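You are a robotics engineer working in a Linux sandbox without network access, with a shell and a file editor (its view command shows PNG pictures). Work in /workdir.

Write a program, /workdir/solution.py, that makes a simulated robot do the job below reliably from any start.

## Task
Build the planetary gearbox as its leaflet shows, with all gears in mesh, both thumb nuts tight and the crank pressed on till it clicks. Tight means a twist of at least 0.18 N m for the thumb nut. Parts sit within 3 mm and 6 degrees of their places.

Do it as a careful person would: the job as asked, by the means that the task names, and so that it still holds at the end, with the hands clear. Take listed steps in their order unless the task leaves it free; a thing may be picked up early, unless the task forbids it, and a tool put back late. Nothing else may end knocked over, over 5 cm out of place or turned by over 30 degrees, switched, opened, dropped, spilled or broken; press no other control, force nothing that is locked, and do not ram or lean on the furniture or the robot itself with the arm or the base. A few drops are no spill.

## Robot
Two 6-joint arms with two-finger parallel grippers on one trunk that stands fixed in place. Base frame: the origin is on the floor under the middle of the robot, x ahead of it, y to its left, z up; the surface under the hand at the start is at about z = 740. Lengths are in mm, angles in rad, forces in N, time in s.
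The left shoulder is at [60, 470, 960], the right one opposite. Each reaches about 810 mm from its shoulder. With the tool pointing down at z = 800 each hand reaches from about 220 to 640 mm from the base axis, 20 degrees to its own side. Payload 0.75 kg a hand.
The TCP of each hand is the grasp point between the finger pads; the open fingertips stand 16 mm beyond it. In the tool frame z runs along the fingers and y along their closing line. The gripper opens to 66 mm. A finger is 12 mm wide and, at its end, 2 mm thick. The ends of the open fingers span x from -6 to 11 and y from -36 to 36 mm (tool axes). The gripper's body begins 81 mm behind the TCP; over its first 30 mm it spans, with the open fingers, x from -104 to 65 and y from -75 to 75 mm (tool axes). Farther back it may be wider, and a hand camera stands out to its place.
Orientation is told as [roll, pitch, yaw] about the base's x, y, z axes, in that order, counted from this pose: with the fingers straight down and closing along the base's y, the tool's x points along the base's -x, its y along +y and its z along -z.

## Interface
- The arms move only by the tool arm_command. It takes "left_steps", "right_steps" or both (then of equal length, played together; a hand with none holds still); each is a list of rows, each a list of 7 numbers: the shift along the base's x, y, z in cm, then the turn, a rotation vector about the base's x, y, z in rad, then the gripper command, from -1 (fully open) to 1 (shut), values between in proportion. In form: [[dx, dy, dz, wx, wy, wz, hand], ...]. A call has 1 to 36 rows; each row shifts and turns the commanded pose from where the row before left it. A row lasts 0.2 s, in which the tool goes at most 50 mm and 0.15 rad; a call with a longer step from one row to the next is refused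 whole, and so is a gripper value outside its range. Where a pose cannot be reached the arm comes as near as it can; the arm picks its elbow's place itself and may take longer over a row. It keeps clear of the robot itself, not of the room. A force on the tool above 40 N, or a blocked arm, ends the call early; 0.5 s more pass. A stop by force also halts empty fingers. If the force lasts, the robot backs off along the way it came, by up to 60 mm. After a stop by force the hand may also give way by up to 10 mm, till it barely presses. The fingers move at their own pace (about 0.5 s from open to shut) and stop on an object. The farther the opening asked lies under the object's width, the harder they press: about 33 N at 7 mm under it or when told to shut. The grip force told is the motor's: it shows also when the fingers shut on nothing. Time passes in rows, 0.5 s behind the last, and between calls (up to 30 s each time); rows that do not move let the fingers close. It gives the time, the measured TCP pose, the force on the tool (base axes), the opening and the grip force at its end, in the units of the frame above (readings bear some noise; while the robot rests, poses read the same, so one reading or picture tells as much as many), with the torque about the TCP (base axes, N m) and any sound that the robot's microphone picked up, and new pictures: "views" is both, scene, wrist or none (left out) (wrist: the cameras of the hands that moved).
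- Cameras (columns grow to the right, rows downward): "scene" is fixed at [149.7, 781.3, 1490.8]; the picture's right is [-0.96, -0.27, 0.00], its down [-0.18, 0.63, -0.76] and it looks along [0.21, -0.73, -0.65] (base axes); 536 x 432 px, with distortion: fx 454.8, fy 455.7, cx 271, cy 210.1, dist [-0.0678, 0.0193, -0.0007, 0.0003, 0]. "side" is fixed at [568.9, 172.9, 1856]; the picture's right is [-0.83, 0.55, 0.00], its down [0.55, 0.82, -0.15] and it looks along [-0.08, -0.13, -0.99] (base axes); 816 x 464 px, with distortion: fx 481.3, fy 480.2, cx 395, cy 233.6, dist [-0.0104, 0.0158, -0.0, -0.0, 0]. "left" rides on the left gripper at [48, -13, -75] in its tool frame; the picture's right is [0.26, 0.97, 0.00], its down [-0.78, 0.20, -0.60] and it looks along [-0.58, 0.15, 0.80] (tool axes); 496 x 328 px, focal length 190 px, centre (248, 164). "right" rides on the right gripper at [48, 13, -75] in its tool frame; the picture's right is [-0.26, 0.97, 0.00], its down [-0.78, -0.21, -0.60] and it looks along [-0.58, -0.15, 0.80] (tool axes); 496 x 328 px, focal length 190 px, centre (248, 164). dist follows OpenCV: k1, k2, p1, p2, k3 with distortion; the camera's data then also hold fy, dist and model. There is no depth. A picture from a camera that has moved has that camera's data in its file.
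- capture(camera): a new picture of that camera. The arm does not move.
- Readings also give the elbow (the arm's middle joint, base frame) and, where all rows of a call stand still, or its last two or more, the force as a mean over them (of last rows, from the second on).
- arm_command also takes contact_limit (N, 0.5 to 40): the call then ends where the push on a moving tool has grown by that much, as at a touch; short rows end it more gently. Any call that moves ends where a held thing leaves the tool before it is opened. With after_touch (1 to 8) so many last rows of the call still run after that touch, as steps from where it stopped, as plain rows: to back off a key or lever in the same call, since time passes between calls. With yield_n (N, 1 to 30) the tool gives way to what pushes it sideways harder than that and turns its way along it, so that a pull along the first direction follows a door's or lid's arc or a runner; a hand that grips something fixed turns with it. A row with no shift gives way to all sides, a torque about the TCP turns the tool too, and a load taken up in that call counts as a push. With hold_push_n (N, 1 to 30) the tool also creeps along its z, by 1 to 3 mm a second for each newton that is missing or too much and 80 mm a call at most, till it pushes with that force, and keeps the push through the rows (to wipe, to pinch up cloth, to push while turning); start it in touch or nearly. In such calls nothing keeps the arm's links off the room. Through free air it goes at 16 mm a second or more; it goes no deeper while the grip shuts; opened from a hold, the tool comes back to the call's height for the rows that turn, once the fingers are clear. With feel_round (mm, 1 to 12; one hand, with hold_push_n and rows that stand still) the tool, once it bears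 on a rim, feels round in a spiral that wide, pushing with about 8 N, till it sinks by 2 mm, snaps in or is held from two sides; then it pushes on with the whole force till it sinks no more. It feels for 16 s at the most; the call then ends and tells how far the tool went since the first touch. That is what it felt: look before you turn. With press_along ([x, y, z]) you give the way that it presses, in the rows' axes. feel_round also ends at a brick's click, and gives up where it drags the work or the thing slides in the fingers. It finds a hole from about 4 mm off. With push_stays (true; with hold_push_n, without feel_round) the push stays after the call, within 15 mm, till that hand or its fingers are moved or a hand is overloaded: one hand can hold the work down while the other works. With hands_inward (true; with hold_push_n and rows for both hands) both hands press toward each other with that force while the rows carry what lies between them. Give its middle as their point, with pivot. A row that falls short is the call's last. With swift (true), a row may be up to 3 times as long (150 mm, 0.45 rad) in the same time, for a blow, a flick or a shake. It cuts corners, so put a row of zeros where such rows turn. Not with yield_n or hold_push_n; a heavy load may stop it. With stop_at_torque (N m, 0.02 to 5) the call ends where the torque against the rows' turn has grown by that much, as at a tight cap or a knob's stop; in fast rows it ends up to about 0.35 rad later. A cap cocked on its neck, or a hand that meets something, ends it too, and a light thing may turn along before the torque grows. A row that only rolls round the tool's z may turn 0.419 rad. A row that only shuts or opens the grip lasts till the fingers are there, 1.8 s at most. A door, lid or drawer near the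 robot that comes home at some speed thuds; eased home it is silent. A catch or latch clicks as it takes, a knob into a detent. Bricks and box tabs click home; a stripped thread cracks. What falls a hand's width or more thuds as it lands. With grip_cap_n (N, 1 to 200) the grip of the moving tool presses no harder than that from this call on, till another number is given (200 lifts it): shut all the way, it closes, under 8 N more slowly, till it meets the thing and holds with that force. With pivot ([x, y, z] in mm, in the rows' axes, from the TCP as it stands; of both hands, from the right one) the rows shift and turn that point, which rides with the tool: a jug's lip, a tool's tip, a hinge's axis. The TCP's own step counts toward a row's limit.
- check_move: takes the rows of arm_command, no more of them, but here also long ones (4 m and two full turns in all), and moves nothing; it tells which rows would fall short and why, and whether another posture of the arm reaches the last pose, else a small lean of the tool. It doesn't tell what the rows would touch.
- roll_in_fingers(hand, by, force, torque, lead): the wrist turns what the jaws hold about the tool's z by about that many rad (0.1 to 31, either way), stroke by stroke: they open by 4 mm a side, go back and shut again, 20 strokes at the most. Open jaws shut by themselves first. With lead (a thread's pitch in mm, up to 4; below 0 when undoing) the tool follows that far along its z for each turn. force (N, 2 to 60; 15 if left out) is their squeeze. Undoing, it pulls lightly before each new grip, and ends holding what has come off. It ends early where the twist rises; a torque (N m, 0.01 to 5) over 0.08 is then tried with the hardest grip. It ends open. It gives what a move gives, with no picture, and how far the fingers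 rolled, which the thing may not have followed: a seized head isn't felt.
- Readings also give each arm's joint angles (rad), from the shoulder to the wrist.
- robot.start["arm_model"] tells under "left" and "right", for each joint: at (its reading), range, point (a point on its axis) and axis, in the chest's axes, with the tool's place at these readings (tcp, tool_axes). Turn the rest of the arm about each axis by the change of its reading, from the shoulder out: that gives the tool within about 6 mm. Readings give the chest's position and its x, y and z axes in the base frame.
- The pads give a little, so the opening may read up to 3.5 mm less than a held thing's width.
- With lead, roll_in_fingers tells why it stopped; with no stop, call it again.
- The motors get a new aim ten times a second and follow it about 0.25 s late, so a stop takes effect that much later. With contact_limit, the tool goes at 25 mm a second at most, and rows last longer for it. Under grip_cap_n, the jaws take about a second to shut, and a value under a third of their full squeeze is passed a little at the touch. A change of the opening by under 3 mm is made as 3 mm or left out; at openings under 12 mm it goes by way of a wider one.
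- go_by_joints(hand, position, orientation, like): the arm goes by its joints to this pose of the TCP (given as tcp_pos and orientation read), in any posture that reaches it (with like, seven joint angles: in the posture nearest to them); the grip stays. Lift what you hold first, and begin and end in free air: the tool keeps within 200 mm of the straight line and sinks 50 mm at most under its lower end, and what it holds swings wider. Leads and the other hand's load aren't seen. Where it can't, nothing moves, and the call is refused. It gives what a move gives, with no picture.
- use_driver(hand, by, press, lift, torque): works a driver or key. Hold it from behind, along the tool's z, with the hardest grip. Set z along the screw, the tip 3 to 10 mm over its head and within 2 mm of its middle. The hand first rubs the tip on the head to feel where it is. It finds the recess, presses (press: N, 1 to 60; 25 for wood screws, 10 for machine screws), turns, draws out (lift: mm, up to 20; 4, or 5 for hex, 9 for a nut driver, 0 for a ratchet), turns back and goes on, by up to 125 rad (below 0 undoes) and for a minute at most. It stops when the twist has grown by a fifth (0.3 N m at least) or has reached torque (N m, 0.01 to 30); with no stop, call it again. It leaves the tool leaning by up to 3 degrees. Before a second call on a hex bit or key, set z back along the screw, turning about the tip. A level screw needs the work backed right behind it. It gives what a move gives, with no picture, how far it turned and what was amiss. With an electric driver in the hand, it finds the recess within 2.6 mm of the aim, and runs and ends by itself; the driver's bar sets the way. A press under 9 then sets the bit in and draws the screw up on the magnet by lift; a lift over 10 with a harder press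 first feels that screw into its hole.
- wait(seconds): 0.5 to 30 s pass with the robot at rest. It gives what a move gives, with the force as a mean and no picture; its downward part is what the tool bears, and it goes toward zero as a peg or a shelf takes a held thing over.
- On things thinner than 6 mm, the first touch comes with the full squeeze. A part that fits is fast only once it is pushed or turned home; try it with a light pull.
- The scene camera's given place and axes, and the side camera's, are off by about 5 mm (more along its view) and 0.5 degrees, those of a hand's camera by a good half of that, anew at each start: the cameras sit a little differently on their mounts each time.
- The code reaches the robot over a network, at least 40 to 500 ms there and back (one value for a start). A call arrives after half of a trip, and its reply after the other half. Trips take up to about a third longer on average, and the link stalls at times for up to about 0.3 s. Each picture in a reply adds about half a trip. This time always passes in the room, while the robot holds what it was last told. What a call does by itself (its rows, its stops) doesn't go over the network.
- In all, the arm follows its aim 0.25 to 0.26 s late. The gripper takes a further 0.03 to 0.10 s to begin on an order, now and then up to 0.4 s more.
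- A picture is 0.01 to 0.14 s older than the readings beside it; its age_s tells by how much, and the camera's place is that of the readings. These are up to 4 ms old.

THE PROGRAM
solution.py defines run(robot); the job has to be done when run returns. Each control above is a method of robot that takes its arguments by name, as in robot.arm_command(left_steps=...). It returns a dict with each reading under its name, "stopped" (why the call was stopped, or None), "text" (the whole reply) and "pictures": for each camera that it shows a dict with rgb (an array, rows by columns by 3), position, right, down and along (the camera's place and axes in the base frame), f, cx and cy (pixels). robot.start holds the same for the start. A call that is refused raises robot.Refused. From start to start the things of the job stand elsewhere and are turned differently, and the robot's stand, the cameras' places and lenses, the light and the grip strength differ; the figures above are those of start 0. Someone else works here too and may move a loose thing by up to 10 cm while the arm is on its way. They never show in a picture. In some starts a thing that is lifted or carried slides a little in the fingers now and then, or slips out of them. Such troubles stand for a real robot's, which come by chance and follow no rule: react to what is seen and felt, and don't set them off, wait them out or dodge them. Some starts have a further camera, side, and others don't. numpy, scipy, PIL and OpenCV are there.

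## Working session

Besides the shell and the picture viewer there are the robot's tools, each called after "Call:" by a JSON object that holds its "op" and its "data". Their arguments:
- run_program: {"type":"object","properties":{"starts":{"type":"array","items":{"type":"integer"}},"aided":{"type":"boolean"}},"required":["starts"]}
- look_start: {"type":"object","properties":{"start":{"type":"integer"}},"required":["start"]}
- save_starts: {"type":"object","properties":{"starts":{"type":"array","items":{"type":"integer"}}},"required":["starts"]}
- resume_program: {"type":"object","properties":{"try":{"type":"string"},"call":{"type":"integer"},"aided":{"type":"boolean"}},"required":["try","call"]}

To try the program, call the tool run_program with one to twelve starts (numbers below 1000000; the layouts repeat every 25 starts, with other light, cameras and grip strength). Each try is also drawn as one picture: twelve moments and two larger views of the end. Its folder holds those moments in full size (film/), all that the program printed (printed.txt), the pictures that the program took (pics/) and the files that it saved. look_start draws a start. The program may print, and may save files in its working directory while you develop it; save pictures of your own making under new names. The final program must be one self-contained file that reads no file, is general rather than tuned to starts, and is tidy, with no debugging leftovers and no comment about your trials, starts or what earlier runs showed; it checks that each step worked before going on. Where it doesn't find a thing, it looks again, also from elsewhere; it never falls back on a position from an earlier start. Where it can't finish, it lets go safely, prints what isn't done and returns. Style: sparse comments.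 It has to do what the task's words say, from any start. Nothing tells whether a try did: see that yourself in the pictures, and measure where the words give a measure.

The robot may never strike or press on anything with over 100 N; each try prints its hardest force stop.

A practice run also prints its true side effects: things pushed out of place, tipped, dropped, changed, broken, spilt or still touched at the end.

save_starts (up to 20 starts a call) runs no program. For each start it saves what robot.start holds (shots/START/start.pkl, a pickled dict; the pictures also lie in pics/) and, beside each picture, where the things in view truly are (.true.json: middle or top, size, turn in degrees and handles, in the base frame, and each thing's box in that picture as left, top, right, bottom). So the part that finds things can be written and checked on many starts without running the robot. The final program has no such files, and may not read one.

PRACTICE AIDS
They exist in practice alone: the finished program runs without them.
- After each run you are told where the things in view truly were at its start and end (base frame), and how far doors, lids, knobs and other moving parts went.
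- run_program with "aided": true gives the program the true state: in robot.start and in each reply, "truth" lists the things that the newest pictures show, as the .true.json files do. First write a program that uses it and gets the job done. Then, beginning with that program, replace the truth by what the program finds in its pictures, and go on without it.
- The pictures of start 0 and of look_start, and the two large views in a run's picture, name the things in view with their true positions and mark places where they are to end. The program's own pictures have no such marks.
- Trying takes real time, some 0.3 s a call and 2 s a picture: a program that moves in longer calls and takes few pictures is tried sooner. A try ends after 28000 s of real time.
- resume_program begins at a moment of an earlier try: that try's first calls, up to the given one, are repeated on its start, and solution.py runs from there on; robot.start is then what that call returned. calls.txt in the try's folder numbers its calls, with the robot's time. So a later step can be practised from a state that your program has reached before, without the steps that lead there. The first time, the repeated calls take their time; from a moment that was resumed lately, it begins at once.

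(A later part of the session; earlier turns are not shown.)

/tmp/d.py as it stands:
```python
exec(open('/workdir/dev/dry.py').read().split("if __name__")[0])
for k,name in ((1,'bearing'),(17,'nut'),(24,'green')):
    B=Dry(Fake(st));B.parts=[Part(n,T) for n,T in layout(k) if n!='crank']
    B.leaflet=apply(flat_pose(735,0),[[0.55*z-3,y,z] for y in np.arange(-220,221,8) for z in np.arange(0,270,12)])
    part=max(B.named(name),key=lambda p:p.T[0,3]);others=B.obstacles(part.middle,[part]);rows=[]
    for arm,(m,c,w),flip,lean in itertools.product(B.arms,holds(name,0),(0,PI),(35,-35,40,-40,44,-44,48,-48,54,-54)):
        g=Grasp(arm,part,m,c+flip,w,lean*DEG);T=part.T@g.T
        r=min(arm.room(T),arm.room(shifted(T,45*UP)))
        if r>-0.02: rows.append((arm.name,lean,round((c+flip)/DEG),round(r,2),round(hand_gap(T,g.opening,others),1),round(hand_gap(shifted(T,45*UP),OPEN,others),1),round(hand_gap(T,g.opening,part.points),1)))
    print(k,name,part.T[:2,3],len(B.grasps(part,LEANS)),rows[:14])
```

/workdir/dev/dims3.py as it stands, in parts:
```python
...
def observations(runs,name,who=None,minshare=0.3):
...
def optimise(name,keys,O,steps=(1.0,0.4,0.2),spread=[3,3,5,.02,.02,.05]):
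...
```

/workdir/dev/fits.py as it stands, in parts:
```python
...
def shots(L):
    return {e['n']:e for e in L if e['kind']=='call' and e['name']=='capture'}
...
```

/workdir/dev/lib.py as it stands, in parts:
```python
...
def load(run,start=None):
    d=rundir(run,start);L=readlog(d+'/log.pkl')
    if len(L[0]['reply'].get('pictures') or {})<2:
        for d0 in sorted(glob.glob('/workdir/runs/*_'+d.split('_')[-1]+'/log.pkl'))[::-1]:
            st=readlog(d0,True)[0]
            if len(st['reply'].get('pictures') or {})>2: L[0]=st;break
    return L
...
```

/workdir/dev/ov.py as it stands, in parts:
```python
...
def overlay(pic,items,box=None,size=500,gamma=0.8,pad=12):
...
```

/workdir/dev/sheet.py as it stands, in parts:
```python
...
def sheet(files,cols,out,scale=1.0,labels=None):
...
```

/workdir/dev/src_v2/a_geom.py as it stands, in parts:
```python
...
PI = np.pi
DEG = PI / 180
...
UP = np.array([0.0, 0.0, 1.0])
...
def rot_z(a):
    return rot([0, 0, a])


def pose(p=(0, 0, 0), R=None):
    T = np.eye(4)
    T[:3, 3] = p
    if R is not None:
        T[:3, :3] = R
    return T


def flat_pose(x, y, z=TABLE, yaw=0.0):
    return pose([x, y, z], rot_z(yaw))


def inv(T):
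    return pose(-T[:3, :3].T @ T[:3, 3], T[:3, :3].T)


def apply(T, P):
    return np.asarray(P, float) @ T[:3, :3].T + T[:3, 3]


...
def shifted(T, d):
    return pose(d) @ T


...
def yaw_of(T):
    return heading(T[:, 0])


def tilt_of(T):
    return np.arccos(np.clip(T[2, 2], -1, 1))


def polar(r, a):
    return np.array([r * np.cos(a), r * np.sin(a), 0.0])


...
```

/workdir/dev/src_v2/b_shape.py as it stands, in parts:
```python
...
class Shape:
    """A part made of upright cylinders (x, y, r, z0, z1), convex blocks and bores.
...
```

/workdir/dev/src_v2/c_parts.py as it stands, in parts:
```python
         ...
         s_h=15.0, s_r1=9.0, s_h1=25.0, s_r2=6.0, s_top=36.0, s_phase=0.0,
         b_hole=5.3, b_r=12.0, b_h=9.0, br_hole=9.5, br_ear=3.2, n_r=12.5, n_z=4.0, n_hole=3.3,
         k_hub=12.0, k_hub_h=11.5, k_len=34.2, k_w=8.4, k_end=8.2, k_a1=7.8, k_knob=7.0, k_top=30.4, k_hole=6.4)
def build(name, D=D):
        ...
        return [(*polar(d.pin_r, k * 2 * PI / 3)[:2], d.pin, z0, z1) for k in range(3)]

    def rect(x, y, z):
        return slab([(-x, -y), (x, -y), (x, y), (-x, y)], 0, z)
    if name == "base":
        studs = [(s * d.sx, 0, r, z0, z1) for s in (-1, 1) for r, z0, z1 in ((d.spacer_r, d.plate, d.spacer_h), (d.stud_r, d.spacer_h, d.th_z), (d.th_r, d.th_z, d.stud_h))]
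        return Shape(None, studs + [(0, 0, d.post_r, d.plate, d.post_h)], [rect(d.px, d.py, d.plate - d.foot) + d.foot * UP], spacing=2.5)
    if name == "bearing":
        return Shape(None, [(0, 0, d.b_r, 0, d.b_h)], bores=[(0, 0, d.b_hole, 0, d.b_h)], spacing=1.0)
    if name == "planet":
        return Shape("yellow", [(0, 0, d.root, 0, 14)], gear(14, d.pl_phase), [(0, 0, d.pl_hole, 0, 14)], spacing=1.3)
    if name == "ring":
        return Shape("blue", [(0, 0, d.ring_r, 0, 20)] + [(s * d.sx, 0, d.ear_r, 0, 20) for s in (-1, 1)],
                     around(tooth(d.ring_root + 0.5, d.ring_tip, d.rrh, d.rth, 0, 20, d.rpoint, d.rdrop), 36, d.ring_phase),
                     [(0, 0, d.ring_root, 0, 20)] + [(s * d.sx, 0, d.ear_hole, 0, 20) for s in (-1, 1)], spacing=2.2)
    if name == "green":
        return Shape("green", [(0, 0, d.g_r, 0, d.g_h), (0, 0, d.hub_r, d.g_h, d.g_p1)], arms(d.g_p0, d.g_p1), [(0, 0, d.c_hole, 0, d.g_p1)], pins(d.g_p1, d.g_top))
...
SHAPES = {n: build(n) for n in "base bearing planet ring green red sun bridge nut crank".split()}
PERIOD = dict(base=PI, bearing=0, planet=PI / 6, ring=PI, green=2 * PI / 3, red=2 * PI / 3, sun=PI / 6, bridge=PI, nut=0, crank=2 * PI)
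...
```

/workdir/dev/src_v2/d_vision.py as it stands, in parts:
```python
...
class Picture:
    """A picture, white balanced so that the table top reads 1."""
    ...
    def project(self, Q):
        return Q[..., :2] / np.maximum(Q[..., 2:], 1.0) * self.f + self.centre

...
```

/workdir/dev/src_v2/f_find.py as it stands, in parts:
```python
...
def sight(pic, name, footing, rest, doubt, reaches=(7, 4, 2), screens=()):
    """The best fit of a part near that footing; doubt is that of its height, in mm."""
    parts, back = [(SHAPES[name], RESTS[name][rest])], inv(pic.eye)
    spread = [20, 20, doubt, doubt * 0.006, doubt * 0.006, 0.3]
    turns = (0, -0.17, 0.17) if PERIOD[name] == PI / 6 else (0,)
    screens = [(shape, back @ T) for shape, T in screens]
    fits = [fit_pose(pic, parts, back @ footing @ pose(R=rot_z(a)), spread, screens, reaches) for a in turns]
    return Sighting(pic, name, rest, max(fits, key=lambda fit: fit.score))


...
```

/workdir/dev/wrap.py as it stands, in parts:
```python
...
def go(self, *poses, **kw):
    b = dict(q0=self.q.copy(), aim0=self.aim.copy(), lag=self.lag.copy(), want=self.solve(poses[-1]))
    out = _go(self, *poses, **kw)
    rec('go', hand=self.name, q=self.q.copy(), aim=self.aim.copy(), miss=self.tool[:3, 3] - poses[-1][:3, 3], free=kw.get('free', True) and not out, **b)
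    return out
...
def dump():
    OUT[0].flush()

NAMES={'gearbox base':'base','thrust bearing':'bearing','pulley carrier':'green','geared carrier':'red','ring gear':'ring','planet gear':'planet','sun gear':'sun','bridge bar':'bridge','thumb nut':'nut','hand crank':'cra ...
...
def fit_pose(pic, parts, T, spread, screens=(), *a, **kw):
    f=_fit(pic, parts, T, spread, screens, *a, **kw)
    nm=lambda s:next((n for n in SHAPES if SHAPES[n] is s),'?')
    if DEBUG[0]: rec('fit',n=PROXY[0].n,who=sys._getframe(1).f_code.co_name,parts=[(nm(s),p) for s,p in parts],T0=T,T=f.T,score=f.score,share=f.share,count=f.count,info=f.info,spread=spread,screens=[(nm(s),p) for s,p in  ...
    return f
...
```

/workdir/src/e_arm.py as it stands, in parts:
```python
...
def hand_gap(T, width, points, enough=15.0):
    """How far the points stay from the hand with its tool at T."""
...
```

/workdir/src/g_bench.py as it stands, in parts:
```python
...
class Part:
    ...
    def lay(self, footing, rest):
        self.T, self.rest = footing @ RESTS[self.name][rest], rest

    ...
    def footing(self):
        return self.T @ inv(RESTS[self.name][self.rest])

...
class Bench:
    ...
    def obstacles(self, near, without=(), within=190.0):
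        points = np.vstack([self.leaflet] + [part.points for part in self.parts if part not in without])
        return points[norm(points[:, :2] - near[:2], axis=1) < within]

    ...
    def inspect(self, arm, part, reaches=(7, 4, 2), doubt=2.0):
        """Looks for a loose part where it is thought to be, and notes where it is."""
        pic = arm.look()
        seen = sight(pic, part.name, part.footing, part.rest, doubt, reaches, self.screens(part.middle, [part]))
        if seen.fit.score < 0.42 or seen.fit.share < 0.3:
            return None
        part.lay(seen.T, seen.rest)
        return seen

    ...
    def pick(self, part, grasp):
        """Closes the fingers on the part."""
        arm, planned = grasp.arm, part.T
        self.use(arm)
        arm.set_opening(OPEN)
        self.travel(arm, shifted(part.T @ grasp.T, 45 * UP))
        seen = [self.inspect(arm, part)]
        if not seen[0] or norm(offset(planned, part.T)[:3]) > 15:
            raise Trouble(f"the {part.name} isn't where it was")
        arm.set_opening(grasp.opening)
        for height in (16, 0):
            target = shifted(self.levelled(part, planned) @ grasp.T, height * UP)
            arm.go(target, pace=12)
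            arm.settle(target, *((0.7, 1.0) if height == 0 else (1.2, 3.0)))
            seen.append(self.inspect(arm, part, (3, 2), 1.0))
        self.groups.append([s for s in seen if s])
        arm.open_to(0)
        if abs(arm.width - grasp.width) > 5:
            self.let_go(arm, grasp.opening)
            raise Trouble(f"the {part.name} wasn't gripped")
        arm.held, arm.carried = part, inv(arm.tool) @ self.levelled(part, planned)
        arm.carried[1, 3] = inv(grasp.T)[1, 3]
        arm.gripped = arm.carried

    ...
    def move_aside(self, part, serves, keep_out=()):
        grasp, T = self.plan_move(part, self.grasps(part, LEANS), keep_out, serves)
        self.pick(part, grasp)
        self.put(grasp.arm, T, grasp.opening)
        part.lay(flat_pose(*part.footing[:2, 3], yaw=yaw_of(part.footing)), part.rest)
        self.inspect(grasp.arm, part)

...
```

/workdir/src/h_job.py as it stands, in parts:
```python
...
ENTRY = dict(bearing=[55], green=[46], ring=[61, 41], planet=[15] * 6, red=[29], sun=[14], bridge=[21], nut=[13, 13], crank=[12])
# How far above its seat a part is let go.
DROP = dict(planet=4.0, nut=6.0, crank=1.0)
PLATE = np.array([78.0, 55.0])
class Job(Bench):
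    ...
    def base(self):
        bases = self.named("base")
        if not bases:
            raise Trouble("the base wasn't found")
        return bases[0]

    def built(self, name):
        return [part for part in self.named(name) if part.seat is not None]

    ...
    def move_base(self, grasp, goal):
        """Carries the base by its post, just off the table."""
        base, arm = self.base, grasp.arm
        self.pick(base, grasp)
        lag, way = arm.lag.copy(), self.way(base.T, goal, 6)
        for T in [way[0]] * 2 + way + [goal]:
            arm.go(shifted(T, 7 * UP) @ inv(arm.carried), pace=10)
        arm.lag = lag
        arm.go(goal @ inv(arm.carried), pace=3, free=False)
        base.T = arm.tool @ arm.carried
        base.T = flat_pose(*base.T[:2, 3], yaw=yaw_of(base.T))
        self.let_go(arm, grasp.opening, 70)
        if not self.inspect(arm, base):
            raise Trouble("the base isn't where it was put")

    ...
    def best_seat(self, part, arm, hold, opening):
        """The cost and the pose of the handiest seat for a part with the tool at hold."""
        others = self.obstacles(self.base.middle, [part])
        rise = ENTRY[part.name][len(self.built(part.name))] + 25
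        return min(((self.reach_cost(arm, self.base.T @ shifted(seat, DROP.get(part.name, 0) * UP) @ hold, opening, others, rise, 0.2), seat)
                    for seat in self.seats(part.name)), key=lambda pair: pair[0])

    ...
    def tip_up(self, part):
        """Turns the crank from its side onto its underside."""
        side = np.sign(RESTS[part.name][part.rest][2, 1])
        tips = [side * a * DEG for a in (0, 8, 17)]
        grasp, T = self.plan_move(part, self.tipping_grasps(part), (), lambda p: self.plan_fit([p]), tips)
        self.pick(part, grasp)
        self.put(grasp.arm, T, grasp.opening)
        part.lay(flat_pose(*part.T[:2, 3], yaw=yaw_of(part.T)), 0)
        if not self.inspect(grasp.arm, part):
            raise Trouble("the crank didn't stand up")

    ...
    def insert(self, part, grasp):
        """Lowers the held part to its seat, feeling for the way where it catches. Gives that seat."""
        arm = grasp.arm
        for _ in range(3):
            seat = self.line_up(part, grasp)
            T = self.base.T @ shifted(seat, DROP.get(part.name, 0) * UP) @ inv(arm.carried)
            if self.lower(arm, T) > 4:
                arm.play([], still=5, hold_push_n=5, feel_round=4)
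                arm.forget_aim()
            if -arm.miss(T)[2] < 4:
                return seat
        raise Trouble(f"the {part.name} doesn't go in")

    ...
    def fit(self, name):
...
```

```bash
cd /workdir && cat > dev/seg.py <<'E'
exec(open('/workdir/dev/fits.py').read().split("if __name__")[0])
# python3 dev/seg.py RUN:START A B [name]: calls, misses, truth
L=load(*sys.argv[1].split(':'));a,b=int(sys.argv[2]),int(sys.argv[3]);name=sys.argv[4] if len(sys.argv)>4 else None
np.set_printoptions(precision=1)
n=0
for e in L:
    if e['kind']=='call': n=e['n']
    if not a<=n<=b: continue
    if e['kind']=='call':
        r=e['reply']
        if e['name']=='capture':
            T=[t for t in r.get('truth') or [] if NAMES.get(t['name'])==name]
            print(n,'look',[(t['centre'],t['yaw'],t['tilt']) for t in T][:6])
        else:
            h='left' if 'left_steps' in e['args'] else 'right'
            print(n,h[0],r[h+'_tcp_pos'],'F',r[h+'_ft_force'],'w',r[h+'_gripper_width'],(r['stopped'] or '')[30:70],r.get('heard') or '')
    elif e['kind']=='go': print('     miss',e['miss'],'q1 %.3f'%e['q'][1])
    elif e['kind']=='fit' and e['who'] in('sight','<listcomp>') and e['eye'] is not None: print('     ',e['parts'][0][0],'%.2f %.2f'%(e['score'],e['share']),(e['eye']@e['T'])[:3,3])
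    elif e['kind']=='note': print('  >>',e['text'][:110])
E
grep -n "bearing\|STEP" runs/030_start2/notes.txt | cut -c1-140 | head -14; python3 dev/seg.py 30:3 97 112 bearing
```

```text
1:[0] STEP 0 finding the parts
4:[49] STEP 1 placing the base
12:[116] STEP 2 the bearing
13:[134] TROUBLE the bearing wasn't gripped
15:[192] pick bearing right lean -22 at [ 603.6 -121.9  734.4] w 21.2 cost 2.8
16:[194] slid bearing [ 0.5 -0.3 -6.6] [-0.  11.5  0. ]
17:[197] lower bearing short 1.0 miss [-2.6  0.2] F [-6.  -3.4  8.3]
20:[215] pick bearing right lean 0 at [ 471.4 -168.8  732.9] w 23.0 cost 1.1
21:[217] slid bearing [ 3.7 -0.3 -6.1] [ 0.6 -5.4 -0.1]
22:[244] lower bearing short -0.6 miss [-1.4  0.2] F [-2.2 -4.6  5.4]
23:[244] inserted bearing [ 1.3 -0.6 -0.7]
24:[249] stands bearing 1.0 [351.0, 1.0, 755.0] yaw -64.0 tilt 0 z [750.0, 759.0]
25:[249] STEP 3 the green
33:[310] STEP 4 the ring
97 look [([652.0, -77.0, 744.0], 126.0, 0)]
      base 0.71 0.74 [347.7  -0.8 740.8]
  >> [97] STEP 2 the bearing
98 r [651.5, -87.1, 801.6] F [-9.7, -4.9, 1.6] w 65.8  
     miss [0.1 0.2 0.8] q1 1.053
99 look [([652.0, -77.0, 744.0], 126.0, 0)]
      bearing 0.59 0.99 [662.6 -74.3 736.4]
100 r [659.1, -83.6, 767.8] F [-10.2, -4.9, 3.2] w 37.8  
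     miss [ 0.6 -0.9 -0.5] q1 1.165
101 look [([652.0, -77.0, 744.0], 126.0, 0)]
      bearing 0.41 0.99 [666.2 -71.8 735.5]
102 r [661.4, -81.8, 757.8] F [-7.7, -3.3, 4.8] w 37.7  
     miss [2.8 1.  5.5] q1 1.198
103 r [662.1, -81.7, 757.5] F [0.3, -0.5, 6.4] w 37.7  
     miss [3.5 1.2 5.2] q1 1.198
104 r [662.1, -81.7, 757.5] F [3.3, 0.7, 6.1] w 37.6  
     miss [3.5 1.2 5.2] q1 1.197
105 r [661.6, -81.7, 757.7] F [-0.9, 0.7, 6.5] w 38.0  
     miss [3.  1.2 5.4] q1 1.195
106 r [661.3, -81.8, 757.8] F [5.0, 3.3, 4.5] w 38.0  
     miss [2.7 1.  5.5] q1 1.196
107 r [661.2, -81.8, 757.8] F [11.0, 6.2, 6.0] w 38.0  
     miss [2.6 1.  5.5] q1 1.196
108 look [([652.0, -77.0, 744.0], 126.0, 0)]
      bearing 0.49 0.99 [661.7 -75.1 735.7]
109 r [661.5, -83.6, 757.8] F [2.9, 0.5, 7.6] w 19.2  
  >> [109] pick bearing right lean -44 at [661.7 -75.1 735.7] w 19.2 cost 5.6
110 r [629.5, -107.0, 771.4] F [-1.5, -0.6, 0.3] w 0.0  the held thing left the tool; the comma 
  >> [110] STOP stopped in row 3 (right hand): the held thing left the tool; the commanded pose is now the measured
     miss [177.4  25.5 -16. ] q1 1.001
  >> [110] TROUBLE the right arm was stopped on its way: stopped in row 3 (right hand): the held thing left the too
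111 r [471.3, -148.0, 794.2] F [-0.7, -1.4, 2.4] w 0.0  
     miss [ 1.5 -1.8  4. ] q1 0.589
112 look [([623.0, -100.0, 744.0], -132.0, 0)]
  >> [112] TROUBLE the bearing slipped out of the fingers
```

```bash
cd /workdir && cat > dev/zoom.py <<'E'
exec(open('/workdir/dev/fits.py').read().split("if __name__")[0])
# python3 dev/zoom.py name half RUN:START:n ... : raw and overlay, cropped round the part
name,half=sys.argv[1],int(sys.argv[2]);ims=[];ov=[];lab=[];cache={}
for spec in sys.argv[3:]:
    r,s,n=spec.split(':');n=int(n)
    if (r,s) not in cache: cache={(r,s):load(r,s)}
    L=cache[r,s];e=shots(L)[n];pic=Picture(e['reply']['pictures'][e['args']['camera']])
    f=max((f for f in L if f['kind']=='fit' and f['n']==n and any(nm==name for nm,_ in f['parts'])),key=lambda f:f['score'])
    T=f['T']@next(p for nm,p in f['parts'] if nm==name);c=pic.project(apply(T,(SHAPES[name].low+SHAPES[name].high)/2));k=130/half
    def crop(im,z): return cv2.getRectSubPix(im,(260,260),tuple(float(v) for v in (c+0.5)*z))
    ims.append(crop(cv2.resize(pic.raw[:,:,::-1].astype(np.uint8),None,fx=k,fy=k,interpolation=cv2.INTER_CUBIC),k))
    ov.append(crop(overlay(pic,[(SHAPES[name],T)],box=k),k));lab.append(f"{s}:{n} {f['score']:.2f}")
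sheet(ims+ov,len(ims),'/workdir/dev/v/a.png',labels=lab*2)
E
python3 dev/seg.py 30:2 196 218 bearing | grep -A1 look | grep -v '^--'; python3 dev/zoom.py bearing 36 30:3:101 30:3:108 30:2:207 30:2:211 30:2:217 2>&1 | tail -1
```

```text
201 look [([462.0, -172.0, 744.0], -78.0, 0)]
      bearing 0.62 0.99 [ 472.3 -169.2  734.7]
203 look [([462.0, -172.0, 744.0], -78.0, 0)]
      bearing 0.64 0.99 [ 469.7 -169.4  733.7]
207 look [([462.0, -172.0, 744.0], -78.0, 0)]
      bearing 0.60 0.99 [ 470.7 -169.   733.4]
214 look [([462.0, -172.0, 744.0], -78.0, 0)]
      bearing 0.56 0.99 [ 471.4 -168.8  732.9]
217 look [([343.0, -3.0, 837.0], -64.0, 2)]
  >> [217] slid bearing [ 3.7 -0.3 -6.1] [ 0.6 -5.4 -0.1]
KeyError: 211
```

```bash
cd /workdir && python3 dev/zoom.py bearing 36 30:3:101 30:3:108 30:2:207 30:2:214 30:2:217 2>&1 | tail -1
```

```text
(no output)
```

View /workdir/dev/v/a.png

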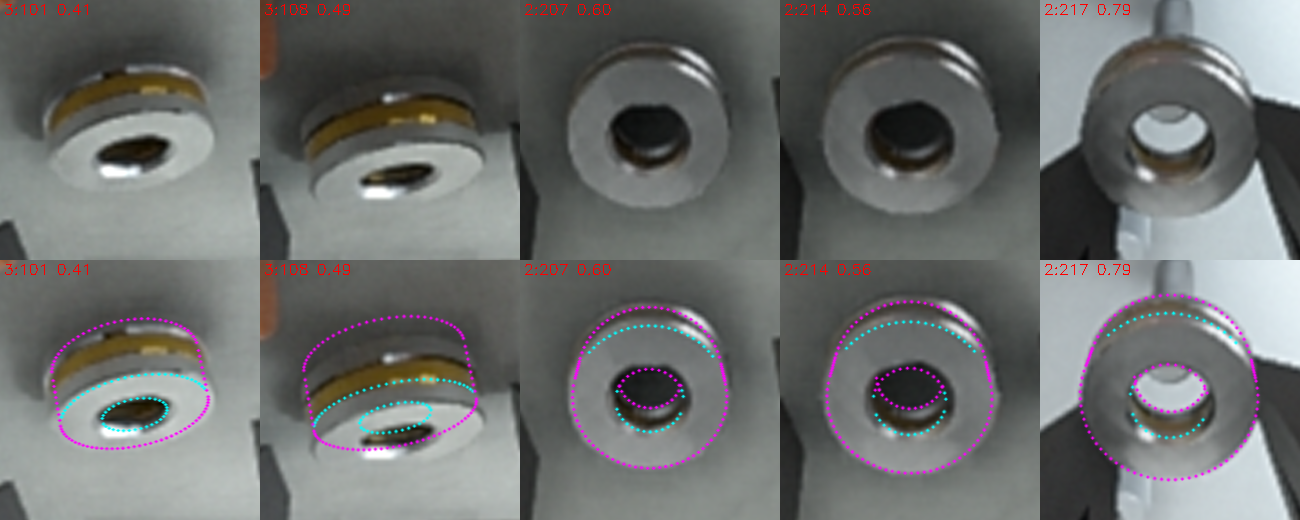

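```bash
cd /workdir && for s in 1 2 3; do echo start $s; grep " pick " runs/030_start$s/notes.txt | sed 's/\[ */ /g; s/\]//g' | awk '{printf "%s%s:%s:%s ", substr($3,1,2),substr($4,1,1),$6,$10}'; echo; done; grep -h "stands\|inserted\|feel" runs/030_start[12]/notes.txt | cut -c1-130
```

```text
start 1
rel:0:740.1 brr:0:740. bar:-12:739.8 ber:-44:740. ber:0:736.2 grr:0:739.7 ril:0:741.4 plr:0:739.6 plr:0:739.4 plr:0:739.7 plr:0:739.6 plr:0:739.6 plr:0:739.7 plr:0:740. plr:0:739.8 plr:0:739.9 plr:0:740. plr:0:739.8 plr:0:740.1 plr:0:740. plr:0:739.8 plr:0:740.1 plr:0:739.8 plr:0:739.9 plr:0:740. plr:0:740.3 plr:0:740.1 plr:0:739.9 
start 2
brr:-22:742.9 sul:0:740.5 bal:0:741.2 ber:-22:734.4 ber:0:732.9 grr:-29:739.6 grr:0:740.7 ril:0:740.9 plr:0:739.6 plr:0:740.7 plr:0:740.5 plr:0:740.6 plr:0:740.7 plr:0:740.8 plr:0:740.8 plr:0:740.9 plr:0:740.9 plr:0:740.6 plr:0:740.9 plr:0:740.6 plr:0:740.7 plr:0:740.7 plr:0:740.7 plr:0:740.7 plr:0:740.4 plr:0:740.6 plr:0:740.4 plr:0:740.5 plr:0:740.4 plr:0:740.4 plr:0:740.4 plr:0:740.4 plr:0:740.6 plr:0:740.6 
start 3
brr:0:740.6 bar:-12:740.8 ber:-44:735.7 
[183] inserted bearing [ 0.6  0.6 -0.4]
[188] stands bearing 1.3 [352.0, -2.0, 755.0] yaw -164.0 tilt 0 z [750.0, 759.0]
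[225] feel ['the right tool went since the first touch: [-1.5, -2.7, -43.7]'] False
[225] inserted green [ 0.6  0.6 -0.5]
[230] stands green -0.2 [346.0, -6.0, 774.0] yaw -148.0 tilt 0 z [759.0, 789.0]
[271] inserted ring [-0.2 -0.1  0.5]
[276] stands ring 0.4 [352.0, -3.0, 781.0] yaw 30.0 tilt 0 z [771.0, 791.0]
[305] feel ['the right tool went since the first touch: [-1.1, -0.2, -12.4]'] False
[305] inserted planet [-0.4  0.1 -0.1]
[310] stands planet -0.8 [378.0, -15.0, 783.0] yaw 160.0 tilt 0 z [776.0, 790.0]
[244] inserted bearing [ 1.3 -0.6 -0.7]
[249] stands bearing 1.0 [351.0, 1.0, 755.0] yaw -64.0 tilt 0 z [750.0, 759.0]
[305] inserted green [1.2 0.6 1.3]
[310] stands green 1.3 [357.0, 3.0, 774.0] yaw 20.0 tilt 0 z [759.0, 789.0]
[350] inserted ring [-0.3 -0.3 -0.5]
[355] stands ring 0.1 [351.0, 1.0, 781.0] yaw -161.0 tilt 0 z [771.0, 791.0]
[385] inserted planet [ 0.5 -0.3  2. ]
[390] stands planet -0.4 [326.0, 19.0, 783.0] yaw -58.0 tilt 0 z [776.0, 790.0]
```

```bash
cd /workdir && python3 - <<'E'
def sub(path,a,b,cnt=1):
    s=open(path).read();assert a in s,(path,a);open(path,'w').write(s.replace(a,b,cnt))
sub('src/c_parts.py',"return Shape(None, [(0, 0, d.b_r, 0, d.b_h)], bores=[(0, 0, d.b_hole, 0, d.b_h)], spacing=1.0)",
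 "return Shape(None, [(0, 0, d.b_r, 0, d.b_w), (0, 0, d.b_cage, d.b_w, d.b_h - d.b_w), (0, 0, d.b_r, d.b_h - d.b_w, d.b_h)],\n                     bores=[(0, 0, d.b_hole, 0, d.b_h - 1), (0, 0, d.b_top, d.b_h - 1, d.b_h)], spacing=1.0)")
sub('src/c_parts.py',"b_hole=5.3,","b_hole=5.3, b_w=2.7, b_cage=11.3, b_top=6.0,")
E
cat > /tmp/o.py <<'E'
exec(open('/workdir/dev/dims3.py').read())
O=observations([(30,1),(30,2),(30,3),(14,)],'bearing',who=('sight','<listcomp>'))
SP=[5,5,0.3,.005,.005,.05]
for o in O:
    eye=o['eye'];p=apply(eye@o['T'],[0,0,6]);p=eye[:3,3]+(p-eye[:3,3])*(eye[2,3]-746)/(eye[2,3]-p[2])
    fs=[fit_pose(o['pic'],[(SHAPES['bearing'],np.eye(4))],inv(eye)@flat_pose(p[0]+x,p[1]+y),SP,reaches=(4,2)) for x in(-3,0,3) for y in (-3,0,3)]
    f=max(fs,key=lambda f:f.score);o['T']=f.T;o['n0']=round(f.score,2)
print([(o['n'],o['n0']) for o in O])
optimise('bearing',['b_r','b_w','b_cage','b_hole','b_top','b_h'],O,steps=(0.5,0.25),spread=SP)
pickle.dump([(o['pic'].raw,o['pic'].shot,o['T']) for o in O],open('/tmp/bo.pkl','wb'))
ims=[]
for o in O[::2][:15]:
    pic=o['pic'];c=pic.project(apply(o['T'],[0,0,4]));k=3.0
    ims.append(cv2.getRectSubPix(overlay(pic,[(SHAPES['bearing'],o['T'])],box=k),(200,200),tuple(float(v) for v in (c+0.5)*k)))
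sheet(ims,5,'/workdir/dev/v/a.png')
E
timeout 550 python3 /tmp/o.py
```

```text
[(121, 0.74), (127, 0.74), (133, 0.77), (144, 0.68), (146, 0.7), (149, 0.71), (156, 0.7), (119, 0.64), (123, 0.66), (130, 0.66), (178, 0.68), (184, 0.63), (191, 0.64), (201, 0.69), (203, 0.68), (207, 0.68), (214, 0.7), (99, 0.64), (101, 0.59), (108, 0.66), (154, 0.17), (156, 0.59), (159, 0.58), (166, 0.51), (51, 0.71), (56, 0.66), (62, 0.65)]
bearing 27 0.659 {'b_r': 11.5, 'b_w': 3.2, 'b_cage': 10.3, 'b_hole': 5.3, 'b_top': 6.0, 'b_h': 9.0}
bearing 27 0.68 {'b_r': 11.75, 'b_w': 3.2, 'b_cage': 10.3, 'b_hole': 5.3, 'b_top': 6.0, 'b_h': 9.25}
```

View /workdir/dev/v/a.png

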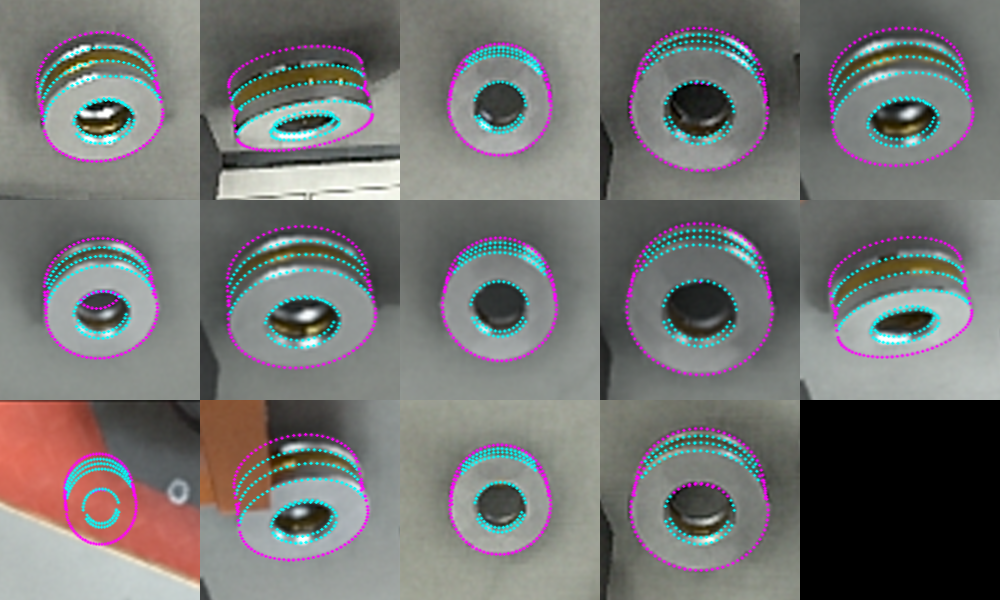

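```bash
cd /workdir && python3 - <<'E'
def sub(path,a,b,cnt=1):
    s=open(path).read();assert a in s,(path,a);open(path,'w').write(s.replace(a,b,cnt))
sub('src/c_parts.py',"b_w=2.7, b_cage=11.3, b_top=6.0, b_r=12.0,","b_w=3.1, b_cage=10.6, b_top=6.0, b_r=11.8,")
p='src/f_find.py'
sub(p,'''    turns = (0, -0.17, 0.17) if PERIOD[name] == PI / 6 else (0,)
    screens = [(shape, back @ T) for shape, T in screens]
    fits = [fit_pose(pic, parts, back @ footing @ pose(R=rot_z(a)), spread, screens, reaches) for a in turns]
''','''    starts = [flat_pose(0, 0, 0, a) for a in ((0, -0.17, 0.17) if PERIOD[name] == PI / 6 else (0,))]
    if name == "bearing":
        starts += [pose(polar(3, a)) for a in np.arange(4) * PI / 2]
    screens = [(shape, back @ T) for shape, T in screens]
    fits = [fit_pose(pic, parts, back @ footing @ start, spread, screens, reaches, back @ on_table(footing) @ start) for start in starts]
''')
sub('src/a_geom.py','''def tilt_of(T):''','''def on_table(T):
    return flat_pose(*T[:2, 3], yaw=yaw_of(T))


def tilt_of(T):''')
p='src/g_bench.py'
sub(p,'''        seen = sight(pic, part.name, part.footing, part.rest, doubt, reaches,''','''        doubt = 0.25 if part.name == "bearing" else doubt
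        seen = sight(pic, part.name, part.footing, part.rest, doubt, reaches,''')
sub(p,'''        self.groups.append([s for s in seen if s])
''','''        if part.name != "bearing":
            self.groups.append([s for s in seen if s])
''')
sub(p,"part.lay(flat_pose(*part.footing[:2, 3], yaw=yaw_of(part.footing)), part.rest)","part.lay(on_table(part.footing), part.rest)")
p='src/h_job.py'
sub(p,"base.T = arm.tool @ arm.carried\n        base.T = flat_pose(*base.T[:2, 3], yaw=yaw_of(base.T))","base.T = on_table(arm.tool @ arm.carried)")
sub(p,"part.lay(flat_pose(*part.T[:2, 3], yaw=yaw_of(part.T)), 0)","part.lay(on_table(part.T), 0)")
sub(p,'''# How far above its seat a part is let go.
DROP = dict(planet=4.0, nut=6.0, crank=1.0)''','''# How far above its seat a part may be let go; the fingers take it as deep as they fit.
DROPS = dict(planet=(4, 5.5, 7, 8.5), nut=(6,), crank=(1,))''')
sub(p,"shifted(seat, DROP.get(part.name, 0) * UP) @ hold","shifted(seat, drop * UP) @ hold")
sub(p,"        rise = ENTRY[part.name][len(self.built(part.name))] + 25\n","        drop = DROPS.get(part.name, [0])[-1]\n        rise = ENTRY[part.name][len(self.built(part.name))] + 25 - drop\n")
sub(p,'''            T = self.base.T @ shifted(seat, DROP.get(part.name, 0) * UP) @ inv(arm.carried)
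''','''            for drop in DROPS.get(part.name, [0]):
                T = self.base.T @ shifted(seat, drop * UP) @ inv(arm.carried)
                if hand_gap(T, grasp.width + 5, self.obstacles(T[:3, 3], [part])) > 0.5:
                    break
''')
E
dev/mk.sh dev/wrap.py dev/t8.py
```

```text
1789 solution.py
```

Call:
{"op": "run_program", "data": {"starts": [1,2,3], "aided": true}}

```text
start 1: the program ran to its end; ended at 1927 s after 1138 calls; force stops 0; side effects: none; picture: runs/031_start1/film.png
truly, at the start (base frame, mm): gearbox base middle [514.0, -29.0, 786.0], turned -152.0 degrees; thrust bearing middle [652.0, -61.0, 744.0], turned -131.0 degrees; pulley carrier middle [624.0, -482.0, 755.0], turned 166.0 degrees; geared carrier middle [331.0, 103.0, 756.0], turned -164.0 degrees; ring gear middle [586.0, 152.0, 750.0], turned -9.0 degrees; ring gear middle [349.0, 232.0, 750.0], turned -168.0 degrees; planet gear middle [632.0, -234.0, 747.0], turned 177.0 degrees; planet gear middle [670.0, -297.0, 747.0], turned -131.0 degrees; planet gear middle [296.0, -229.0, 747.0], turned 172.0 degrees; planet gear middle [429.0, -320.0, 747.0], turned 28.0 degrees; planet gear middle [501.0, -205.0, 747.0], turned 114.0 degrees; planet gear middle [575.0, -318.0, 747.0], turned -103.0 degrees; sun gear middle [303.0, -167.0, 758.0], turned 161.0 degrees; bridge bar middle [325.0, 10.0, 744.0], turned 3.0 degrees; thumb nut middle [561.0, 324.0, 747.0], turned 57.0 degrees; hand crank middle [421.0, -171.0, 750.0], turned 27.0 degrees
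truly, at the end (base frame, mm): gearbox base middle [330.0, 21.0, 786.0], turned -163.0 degrees; thrust bearing middle [330.0, 21.0, 754.0], turned -106.0 degrees; pulley carrier middle [323.0, 18.0, 774.0], turned -161.0 degrees; geared carrier middle [326.0, 15.0, 792.0], turned -127.0 degrees; ring gear middle [330.0, 20.0, 781.0], turned 17.0 degrees; ring gear middle [330.0, 20.0, 801.0], turned -163.0 degrees; planet gear middle [312.0, -3.0, 803.0], turned -130.0 degrees; planet gear middle [359.0, 17.0, 803.0], turned 49.0 degrees; planet gear middle [352.0, 1.0, 783.0], turned 87.0 degrees; planet gear middle [301.0, 11.0, 783.0], turned 29.0 degrees; planet gear middle [335.0, 50.0, 783.0], turned 149.0 degrees; planet gear middle [318.0, 48.0, 803.0], turned 169.0 degrees; sun gear middle [330.0, 21.0, 814.0], turned 162.0 degrees; bridge bar middle [329.0, 20.0, 815.0], turned 17.0 degrees; thumb nut middle [389.0, 38.0, 826.0], turned -110.0 degrees; thumb nut middle [271.0, 3.0, 829.0], turned -51.0 degrees
[154] stands bearing 6.6 [360.0, -6.0, 755.0] yaw -103.0 tilt 0 z [750.0, 759.0] | [156] TROUBLE the green isn't where it was | [255] slid ring [0.4 0.2 0.2] [-0.2  0.2  1.9] | [345] feel planet | [627] feel sun | [632] stands sun -2.6 [362.0, -5.0, 814.0] yaw 166.0 tilt 0 z [796.0, 832.0] | [660] feel bridge | [896] TROUBLE the base isn't where it was | [956] TROUBLE the base isn't where it was | [1017] TROUBLE the base isn't where it was | [1074] TROUBLE the nut wasn't gripped | [1135] TROUBLE the base isn't where it was | FAILED at tightening a nut: the base isn't where it was

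start 2: the program ran to its end; ended at 2485 s after 1339 calls; force stops 0; side effects: none; picture: runs/031_start2/film.png
truly, at the start (base frame, mm): gearbox base middle [455.0, 68.0, 786.0], turned -93.0 degrees; thrust bearing middle [629.0, -109.0, 744.0], turned -57.0 degrees; pulley carrier middle [685.0, -182.0, 755.0], turned 7.0 degrees; geared carrier middle [355.0, -246.0, 756.0], turned 147.0 degrees; ring gear middle [556.0, 275.0, 750.0], turned 94.0 degrees; ring gear middle [379.0, 245.0, 750.0], turned 175.0 degrees; planet gear middle [584.0, 127.0, 747.0], turned -63.0 degrees; planet gear middle [498.0, -238.0, 747.0], turned -168.0 degrees; planet gear middle [555.0, -6.0, 747.0], turned 88.0 degrees; planet gear middle [612.0, -234.0, 747.0], turned 94.0 degrees; planet gear middle [320.0, -111.0, 747.0], turned 154.0 degrees; planet gear middle [544.0, -322.0, 747.0], turned -41.0 degrees; sun gear middle [285.0, 38.0, 758.0], turned -109.0 degrees; bridge bar middle [353.0, 81.0, 744.0], turned -94.0 degrees; thumb nut middle [446.0, 441.0, 747.0], turned -94.0 degrees; thumb nut middle [638.0, 164.0, 747.0], turned 8.0 degrees
truly, at the end (base frame, mm): gearbox base middle [308.0, -14.0, 786.0], turned -167.0 degrees; thrust bearing middle [309.0, -14.0, 754.0], turned -58.0 degrees; pulley carrier middle [311.0, -7.0, 774.0], turned 74.0 degrees; geared carrier middle [307.0, -7.0, 792.0], turned 109.0 degrees; ring gear middle [309.0, -14.0, 781.0], turned 13.0 degrees; ring gear middle [309.0, -14.0, 801.0], turned -168.0 degrees; planet gear middle [338.0, -20.0, 803.0], turned -16.0 degrees; planet gear middle [330.0, -36.0, 783.0], turned 115.0 degrees; planet gear middle [299.0, 14.0, 803.0], turned 45.0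 degrees; planet gear middle [289.0, -36.0, 803.0], turned 136.0 degrees; planet gear middle [280.0, -21.0, 783.0], turned 84.0 degrees; planet gear middle [317.0, 15.0, 783.0], turned 24.0 degrees; sun gear middle [309.0, -13.0, 814.0], turned -112.0 degrees; bridge bar middle [309.0, -13.0, 815.0], turned -168.0 degrees; thumb nut middle [369.0, 0.0, 826.0], turned 160.0 degrees; thumb nut middle [248.0, -27.0, 826.0], turned -96.0 degrees
[176] stands bearing 5.7 [352.0, 2.0, 755.0] yaw -51.0 tilt 0 z [750.0, 759.0] | [254] feel ring | [379] feel red | [407] slid ring [-1.5  0.1 -0.1] [-0.1 -0.3 -1.6] | [634] feel bridge | [636] slid bridge [-0.6 -0.1 -0.5] [-0.   9.7  0.2] | [927] TROUBLE the base isn't where it was | [987] TROUBLE the base isn't where it was | [1084] TROUBLE the base isn't where it was | [1144] TROUBLE the base isn't where it was | [1335] heard snap [-0.5 -1.2 23.2] | DONE

start 3: the program ran to its end; ended at 1900 s after 1179 calls; force stops 0; side effects: none; picture: runs/031_start3/film.png
truly, at the start (base frame, mm): gearbox base middle [481.0, -7.0, 786.0], turned -87.0 degrees; thrust bearing middle [652.0, -77.0, 744.0], turned 126.0 degrees; pulley carrier middle [409.0, -469.0, 755.0], turned -107.0 degrees; geared carrier middle [617.0, -233.0, 756.0], turned -65.0 degrees; ring gear middle [555.0, 165.0, 750.0], turned -87.0 degrees; ring gear middle [343.0, 189.0, 750.0], turned 115.0 degrees; planet gear middle [371.0, -168.0, 747.0], turned -107.0 degrees; planet gear middle [689.0, -380.0, 747.0], turned 170.0 degrees; planet gear middle [412.0, -337.0, 747.0], turned 88.0 degrees; planet gear middle [426.0, -258.0, 747.0], turned 85.0 degrees; planet gear middle [534.0, -187.0, 747.0], turned 17.0 degrees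; planet gear middle [309.0, -234.0, 747.0], turned 114.0 degrees; sun gear middle [509.0, -350.0, 758.0], turned 19.0 degrees; bridge bar middle [310.0, 11.0, 744.0], turned -125.0 degrees; thumb nut middle [457.0, 288.0, 747.0], turned 37.0 degrees; thumb nut middle [564.0, 274.0, 747.0], turned 68.0 degrees
truly, at the end (base frame, mm): gearbox base middle [343.0, 8.0, 786.0], turned -137.0 degrees; thrust bearing middle [342.0, 8.0, 754.0], turned 140.0 degrees; pulley carrier middle [347.0, 3.0, 774.0], turned -47.0 degrees; geared carrier middle [347.0, 3.0, 792.0], turned -47.0 degrees; ring gear middle [342.0, 8.0, 801.0], turned -137.0 degrees; ring gear middle [342.0, 8.0, 781.0], turned 43.0 degrees; planet gear middle [363.0, -14.0, 783.0], turned -30.0 degrees; planet gear middle [363.0, -14.0, 803.0], turned -148.0 degrees; planet gear middle [351.0, 36.0, 783.0], turned 150.0 degrees; planet gear middle [313.0, 1.0, 783.0], turned 59.0 degrees; planet gear middle [313.0, 1.0, 803.0], turned -1.0 degrees; planet gear middle [351.0, 36.0, 803.0], turned 151.0 degrees; sun gear middle [342.0, 8.0, 814.0], turned 40.0 degrees; bridge bar middle [342.0, 8.0, 815.0], turned -137.0 degrees; thumb nut middle [388.0, 50.0, 826.0], turned -88.0 degrees; thumb nut middle [297.0, -35.0, 832.0], turned 53.0 degrees
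[172] stands bearing 4.2 [345.0, 3.0, 755.0] yaw 146.0 tilt 0 z [750.0, 759.0] | [302] TROUBLE the planet isn't where it was | [412] feel planet | [507] slid ring [-1.1  0.2 -0.5] [ 0.1 -0.2  2. ] | [656] feel planet | [697] slid sun [-0.4 -0.8 -3.5] [-1.8 -5.3 -0.5] | [700] slid sun [-4.5  0.3  0.2] [ 0.1  5.7 -6.6] | [719] feel sun | [733] slid sun [0.4 0.6 0. ] [ 1.1 -5.9 -2.5] | [744] feel sun | [767] feel sun | [1006] feel nut | [1010] TROUBLE the base isn't where it was | [1051] TROUBLE the nut wasn't found | [1093] TROUBLE the nut wasn't found | [1135] TROUBLE the nut wasn't found | [1177] TROUBLE the nut wasn't found | FAILED at the nut: the nut wasn't found
```

```bash
cd /workdir && python3 - <<'E'
exec(open('/workdir/dev/fits.py').read().split("if __name__")[0])
ims=[];lab=[]
for s,lo,hi in ((1,680,900),(2,700,930),(3,940,1010)):
    L=load(31,s);S=shots(L)
    F=[f for f in L if f['kind']=='fit' and f['who']=='locate' and lo<=f['n']<=hi]
    print(s)
    for f in F:
        W=f['eye']@f['T'];t=[t for t in S[f['n']]['reply']['truth'] if t['name']=='gearbox base']
        print(f"{f['n']} {f['score']:.2f}/{f['count']}",W[:2,3].round().astype(int),round(yaw_of(W)/DEG),t and (np.int32(t[0]['centre'][:2]),int(t[0]['yaw'])),end='; ') if s==1 or f['n']>hi-60 else 0
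    print()
    for f in F[-2:]:
        e=S[f['n']];pic=Picture(e['reply']['pictures'][e['args']['camera']])
        ims.append(overlay(pic,[(SHAPES[nm],f['T']@p) for nm,p in f['parts'] if nm!='ring'],box=0.9));lab.append(f"{s}:{f['n']}")
sheet(ims[0::2]+ims[1::2],3,'/workdir/dev/v/a.png',labels=lab[0::2]+lab[1::2])
E
```

```text
1
683 0.52/393 [360  -6] 21 (array([362,  -5], dtype=int32), -159); 687 0.54/375 [360  -6] 21 (array([362,  -5], dtype=int32), -159); 693 0.51/494 [360  -6] 21 (array([362,  -5], dtype=int32), -159); 696 0.54/403 [360  -6] 21 (array([362,  -5], dtype=int32), -159); 698 0.51/583 [360  -6] 21 (array([362,  -5], dtype=int32), -159); 712 0.53/595 [360  -5] 21 (array([363,  -4], dtype=int32), -159); 726 0.50/560 [360  -4] 22 (array([363,  -3], dtype=int32), -158); 738 0.54/627 [362  -1] 23 (array([365,  -1], dtype=int32), -158); 752 0.55/607 [362   0] 23 (array([364,   1], dtype=int32), -157); 766 0.54/607 [362   2] 24 (array([365,   3], dtype=int32), -157); 780 0.54/587 [362   4] 24 (array([365,   5], dtype=int32), -156); 790 0.55/570 [362   5] 24 (array([365,   6], dtype=int32), -157); 800 0.54/593 [362   7] 24 (array([365,   8], dtype=int32), -157); 813 0.54/624 [360  10] 26 (array([363,  10], dtype=int32), -155); 840 0.55/571 [359  10] 26 (array([362,  11], dtype=int32), -155); 864 0.61/675 [359  11] 25 (array([362,  11], dtype=int32), -155); 866 0.60/632 [359  11] 25 (array([362,  11], dtype=int32), -155); 870 0.60/631 [359  10] 25 (array([362,  11], dtype=int32), -155); 872 0.60/631 [359  10] 25 (array([362,  11], dtype=int32), -155); 878 0.61/695 [359  10] 25 (array([361,  11], dtype=int32), -155); 882 0.68/747 [360  10] 25 (array([361,  11], dtype=int32), -155); 884 0.55/312 [359  11] 25 (array([361,  11], dtype=int32), -155); 896 0.16/285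 [357  10] 27 (array([355,  12], dtype=int32), -159); 
2
892 0.60/714 [348   2] 23 (array([346,   1], dtype=int32), -157); 895 0.59/674 [348   1] 23 (array([346,   1], dtype=int32), -157); 902 0.59/672 [348   1] 23 (array([346,   1], dtype=int32), -157); 904 0.59/668 [348   2] 23 (array([346,   1], dtype=int32), -157); 910 0.61/713 [347   2] 22 (array([346,   1], dtype=int32), -158); 914 0.66/716 [348   2] 22 (array([346,   1], dtype=int32), -158); 916 0.56/313 [348   2] 22 (array([346,   1], dtype=int32), -158); 927 0.24/299 [350   1] 20 (array([341,  -2], dtype=int32), -161); 
3
959 0.51/466 [353   4] 48 (array([350,   6], dtype=int32), -132); 991 0.57/754 [354   5] 47 (array([349,   6], dtype=int32), -133); 994 0.57/680 [354   4] 47 (array([349,   6], dtype=int32), -133); 1001 0.56/684 [354   4] 47 (array([349,   6], dtype=int32), -133); 1004 0.57/673 [354   4] 47 (array([349,   6], dtype=int32), -133); 1010 0.25/682 [350   5] 45 (array([343,   8], dtype=int32), -137); 
```

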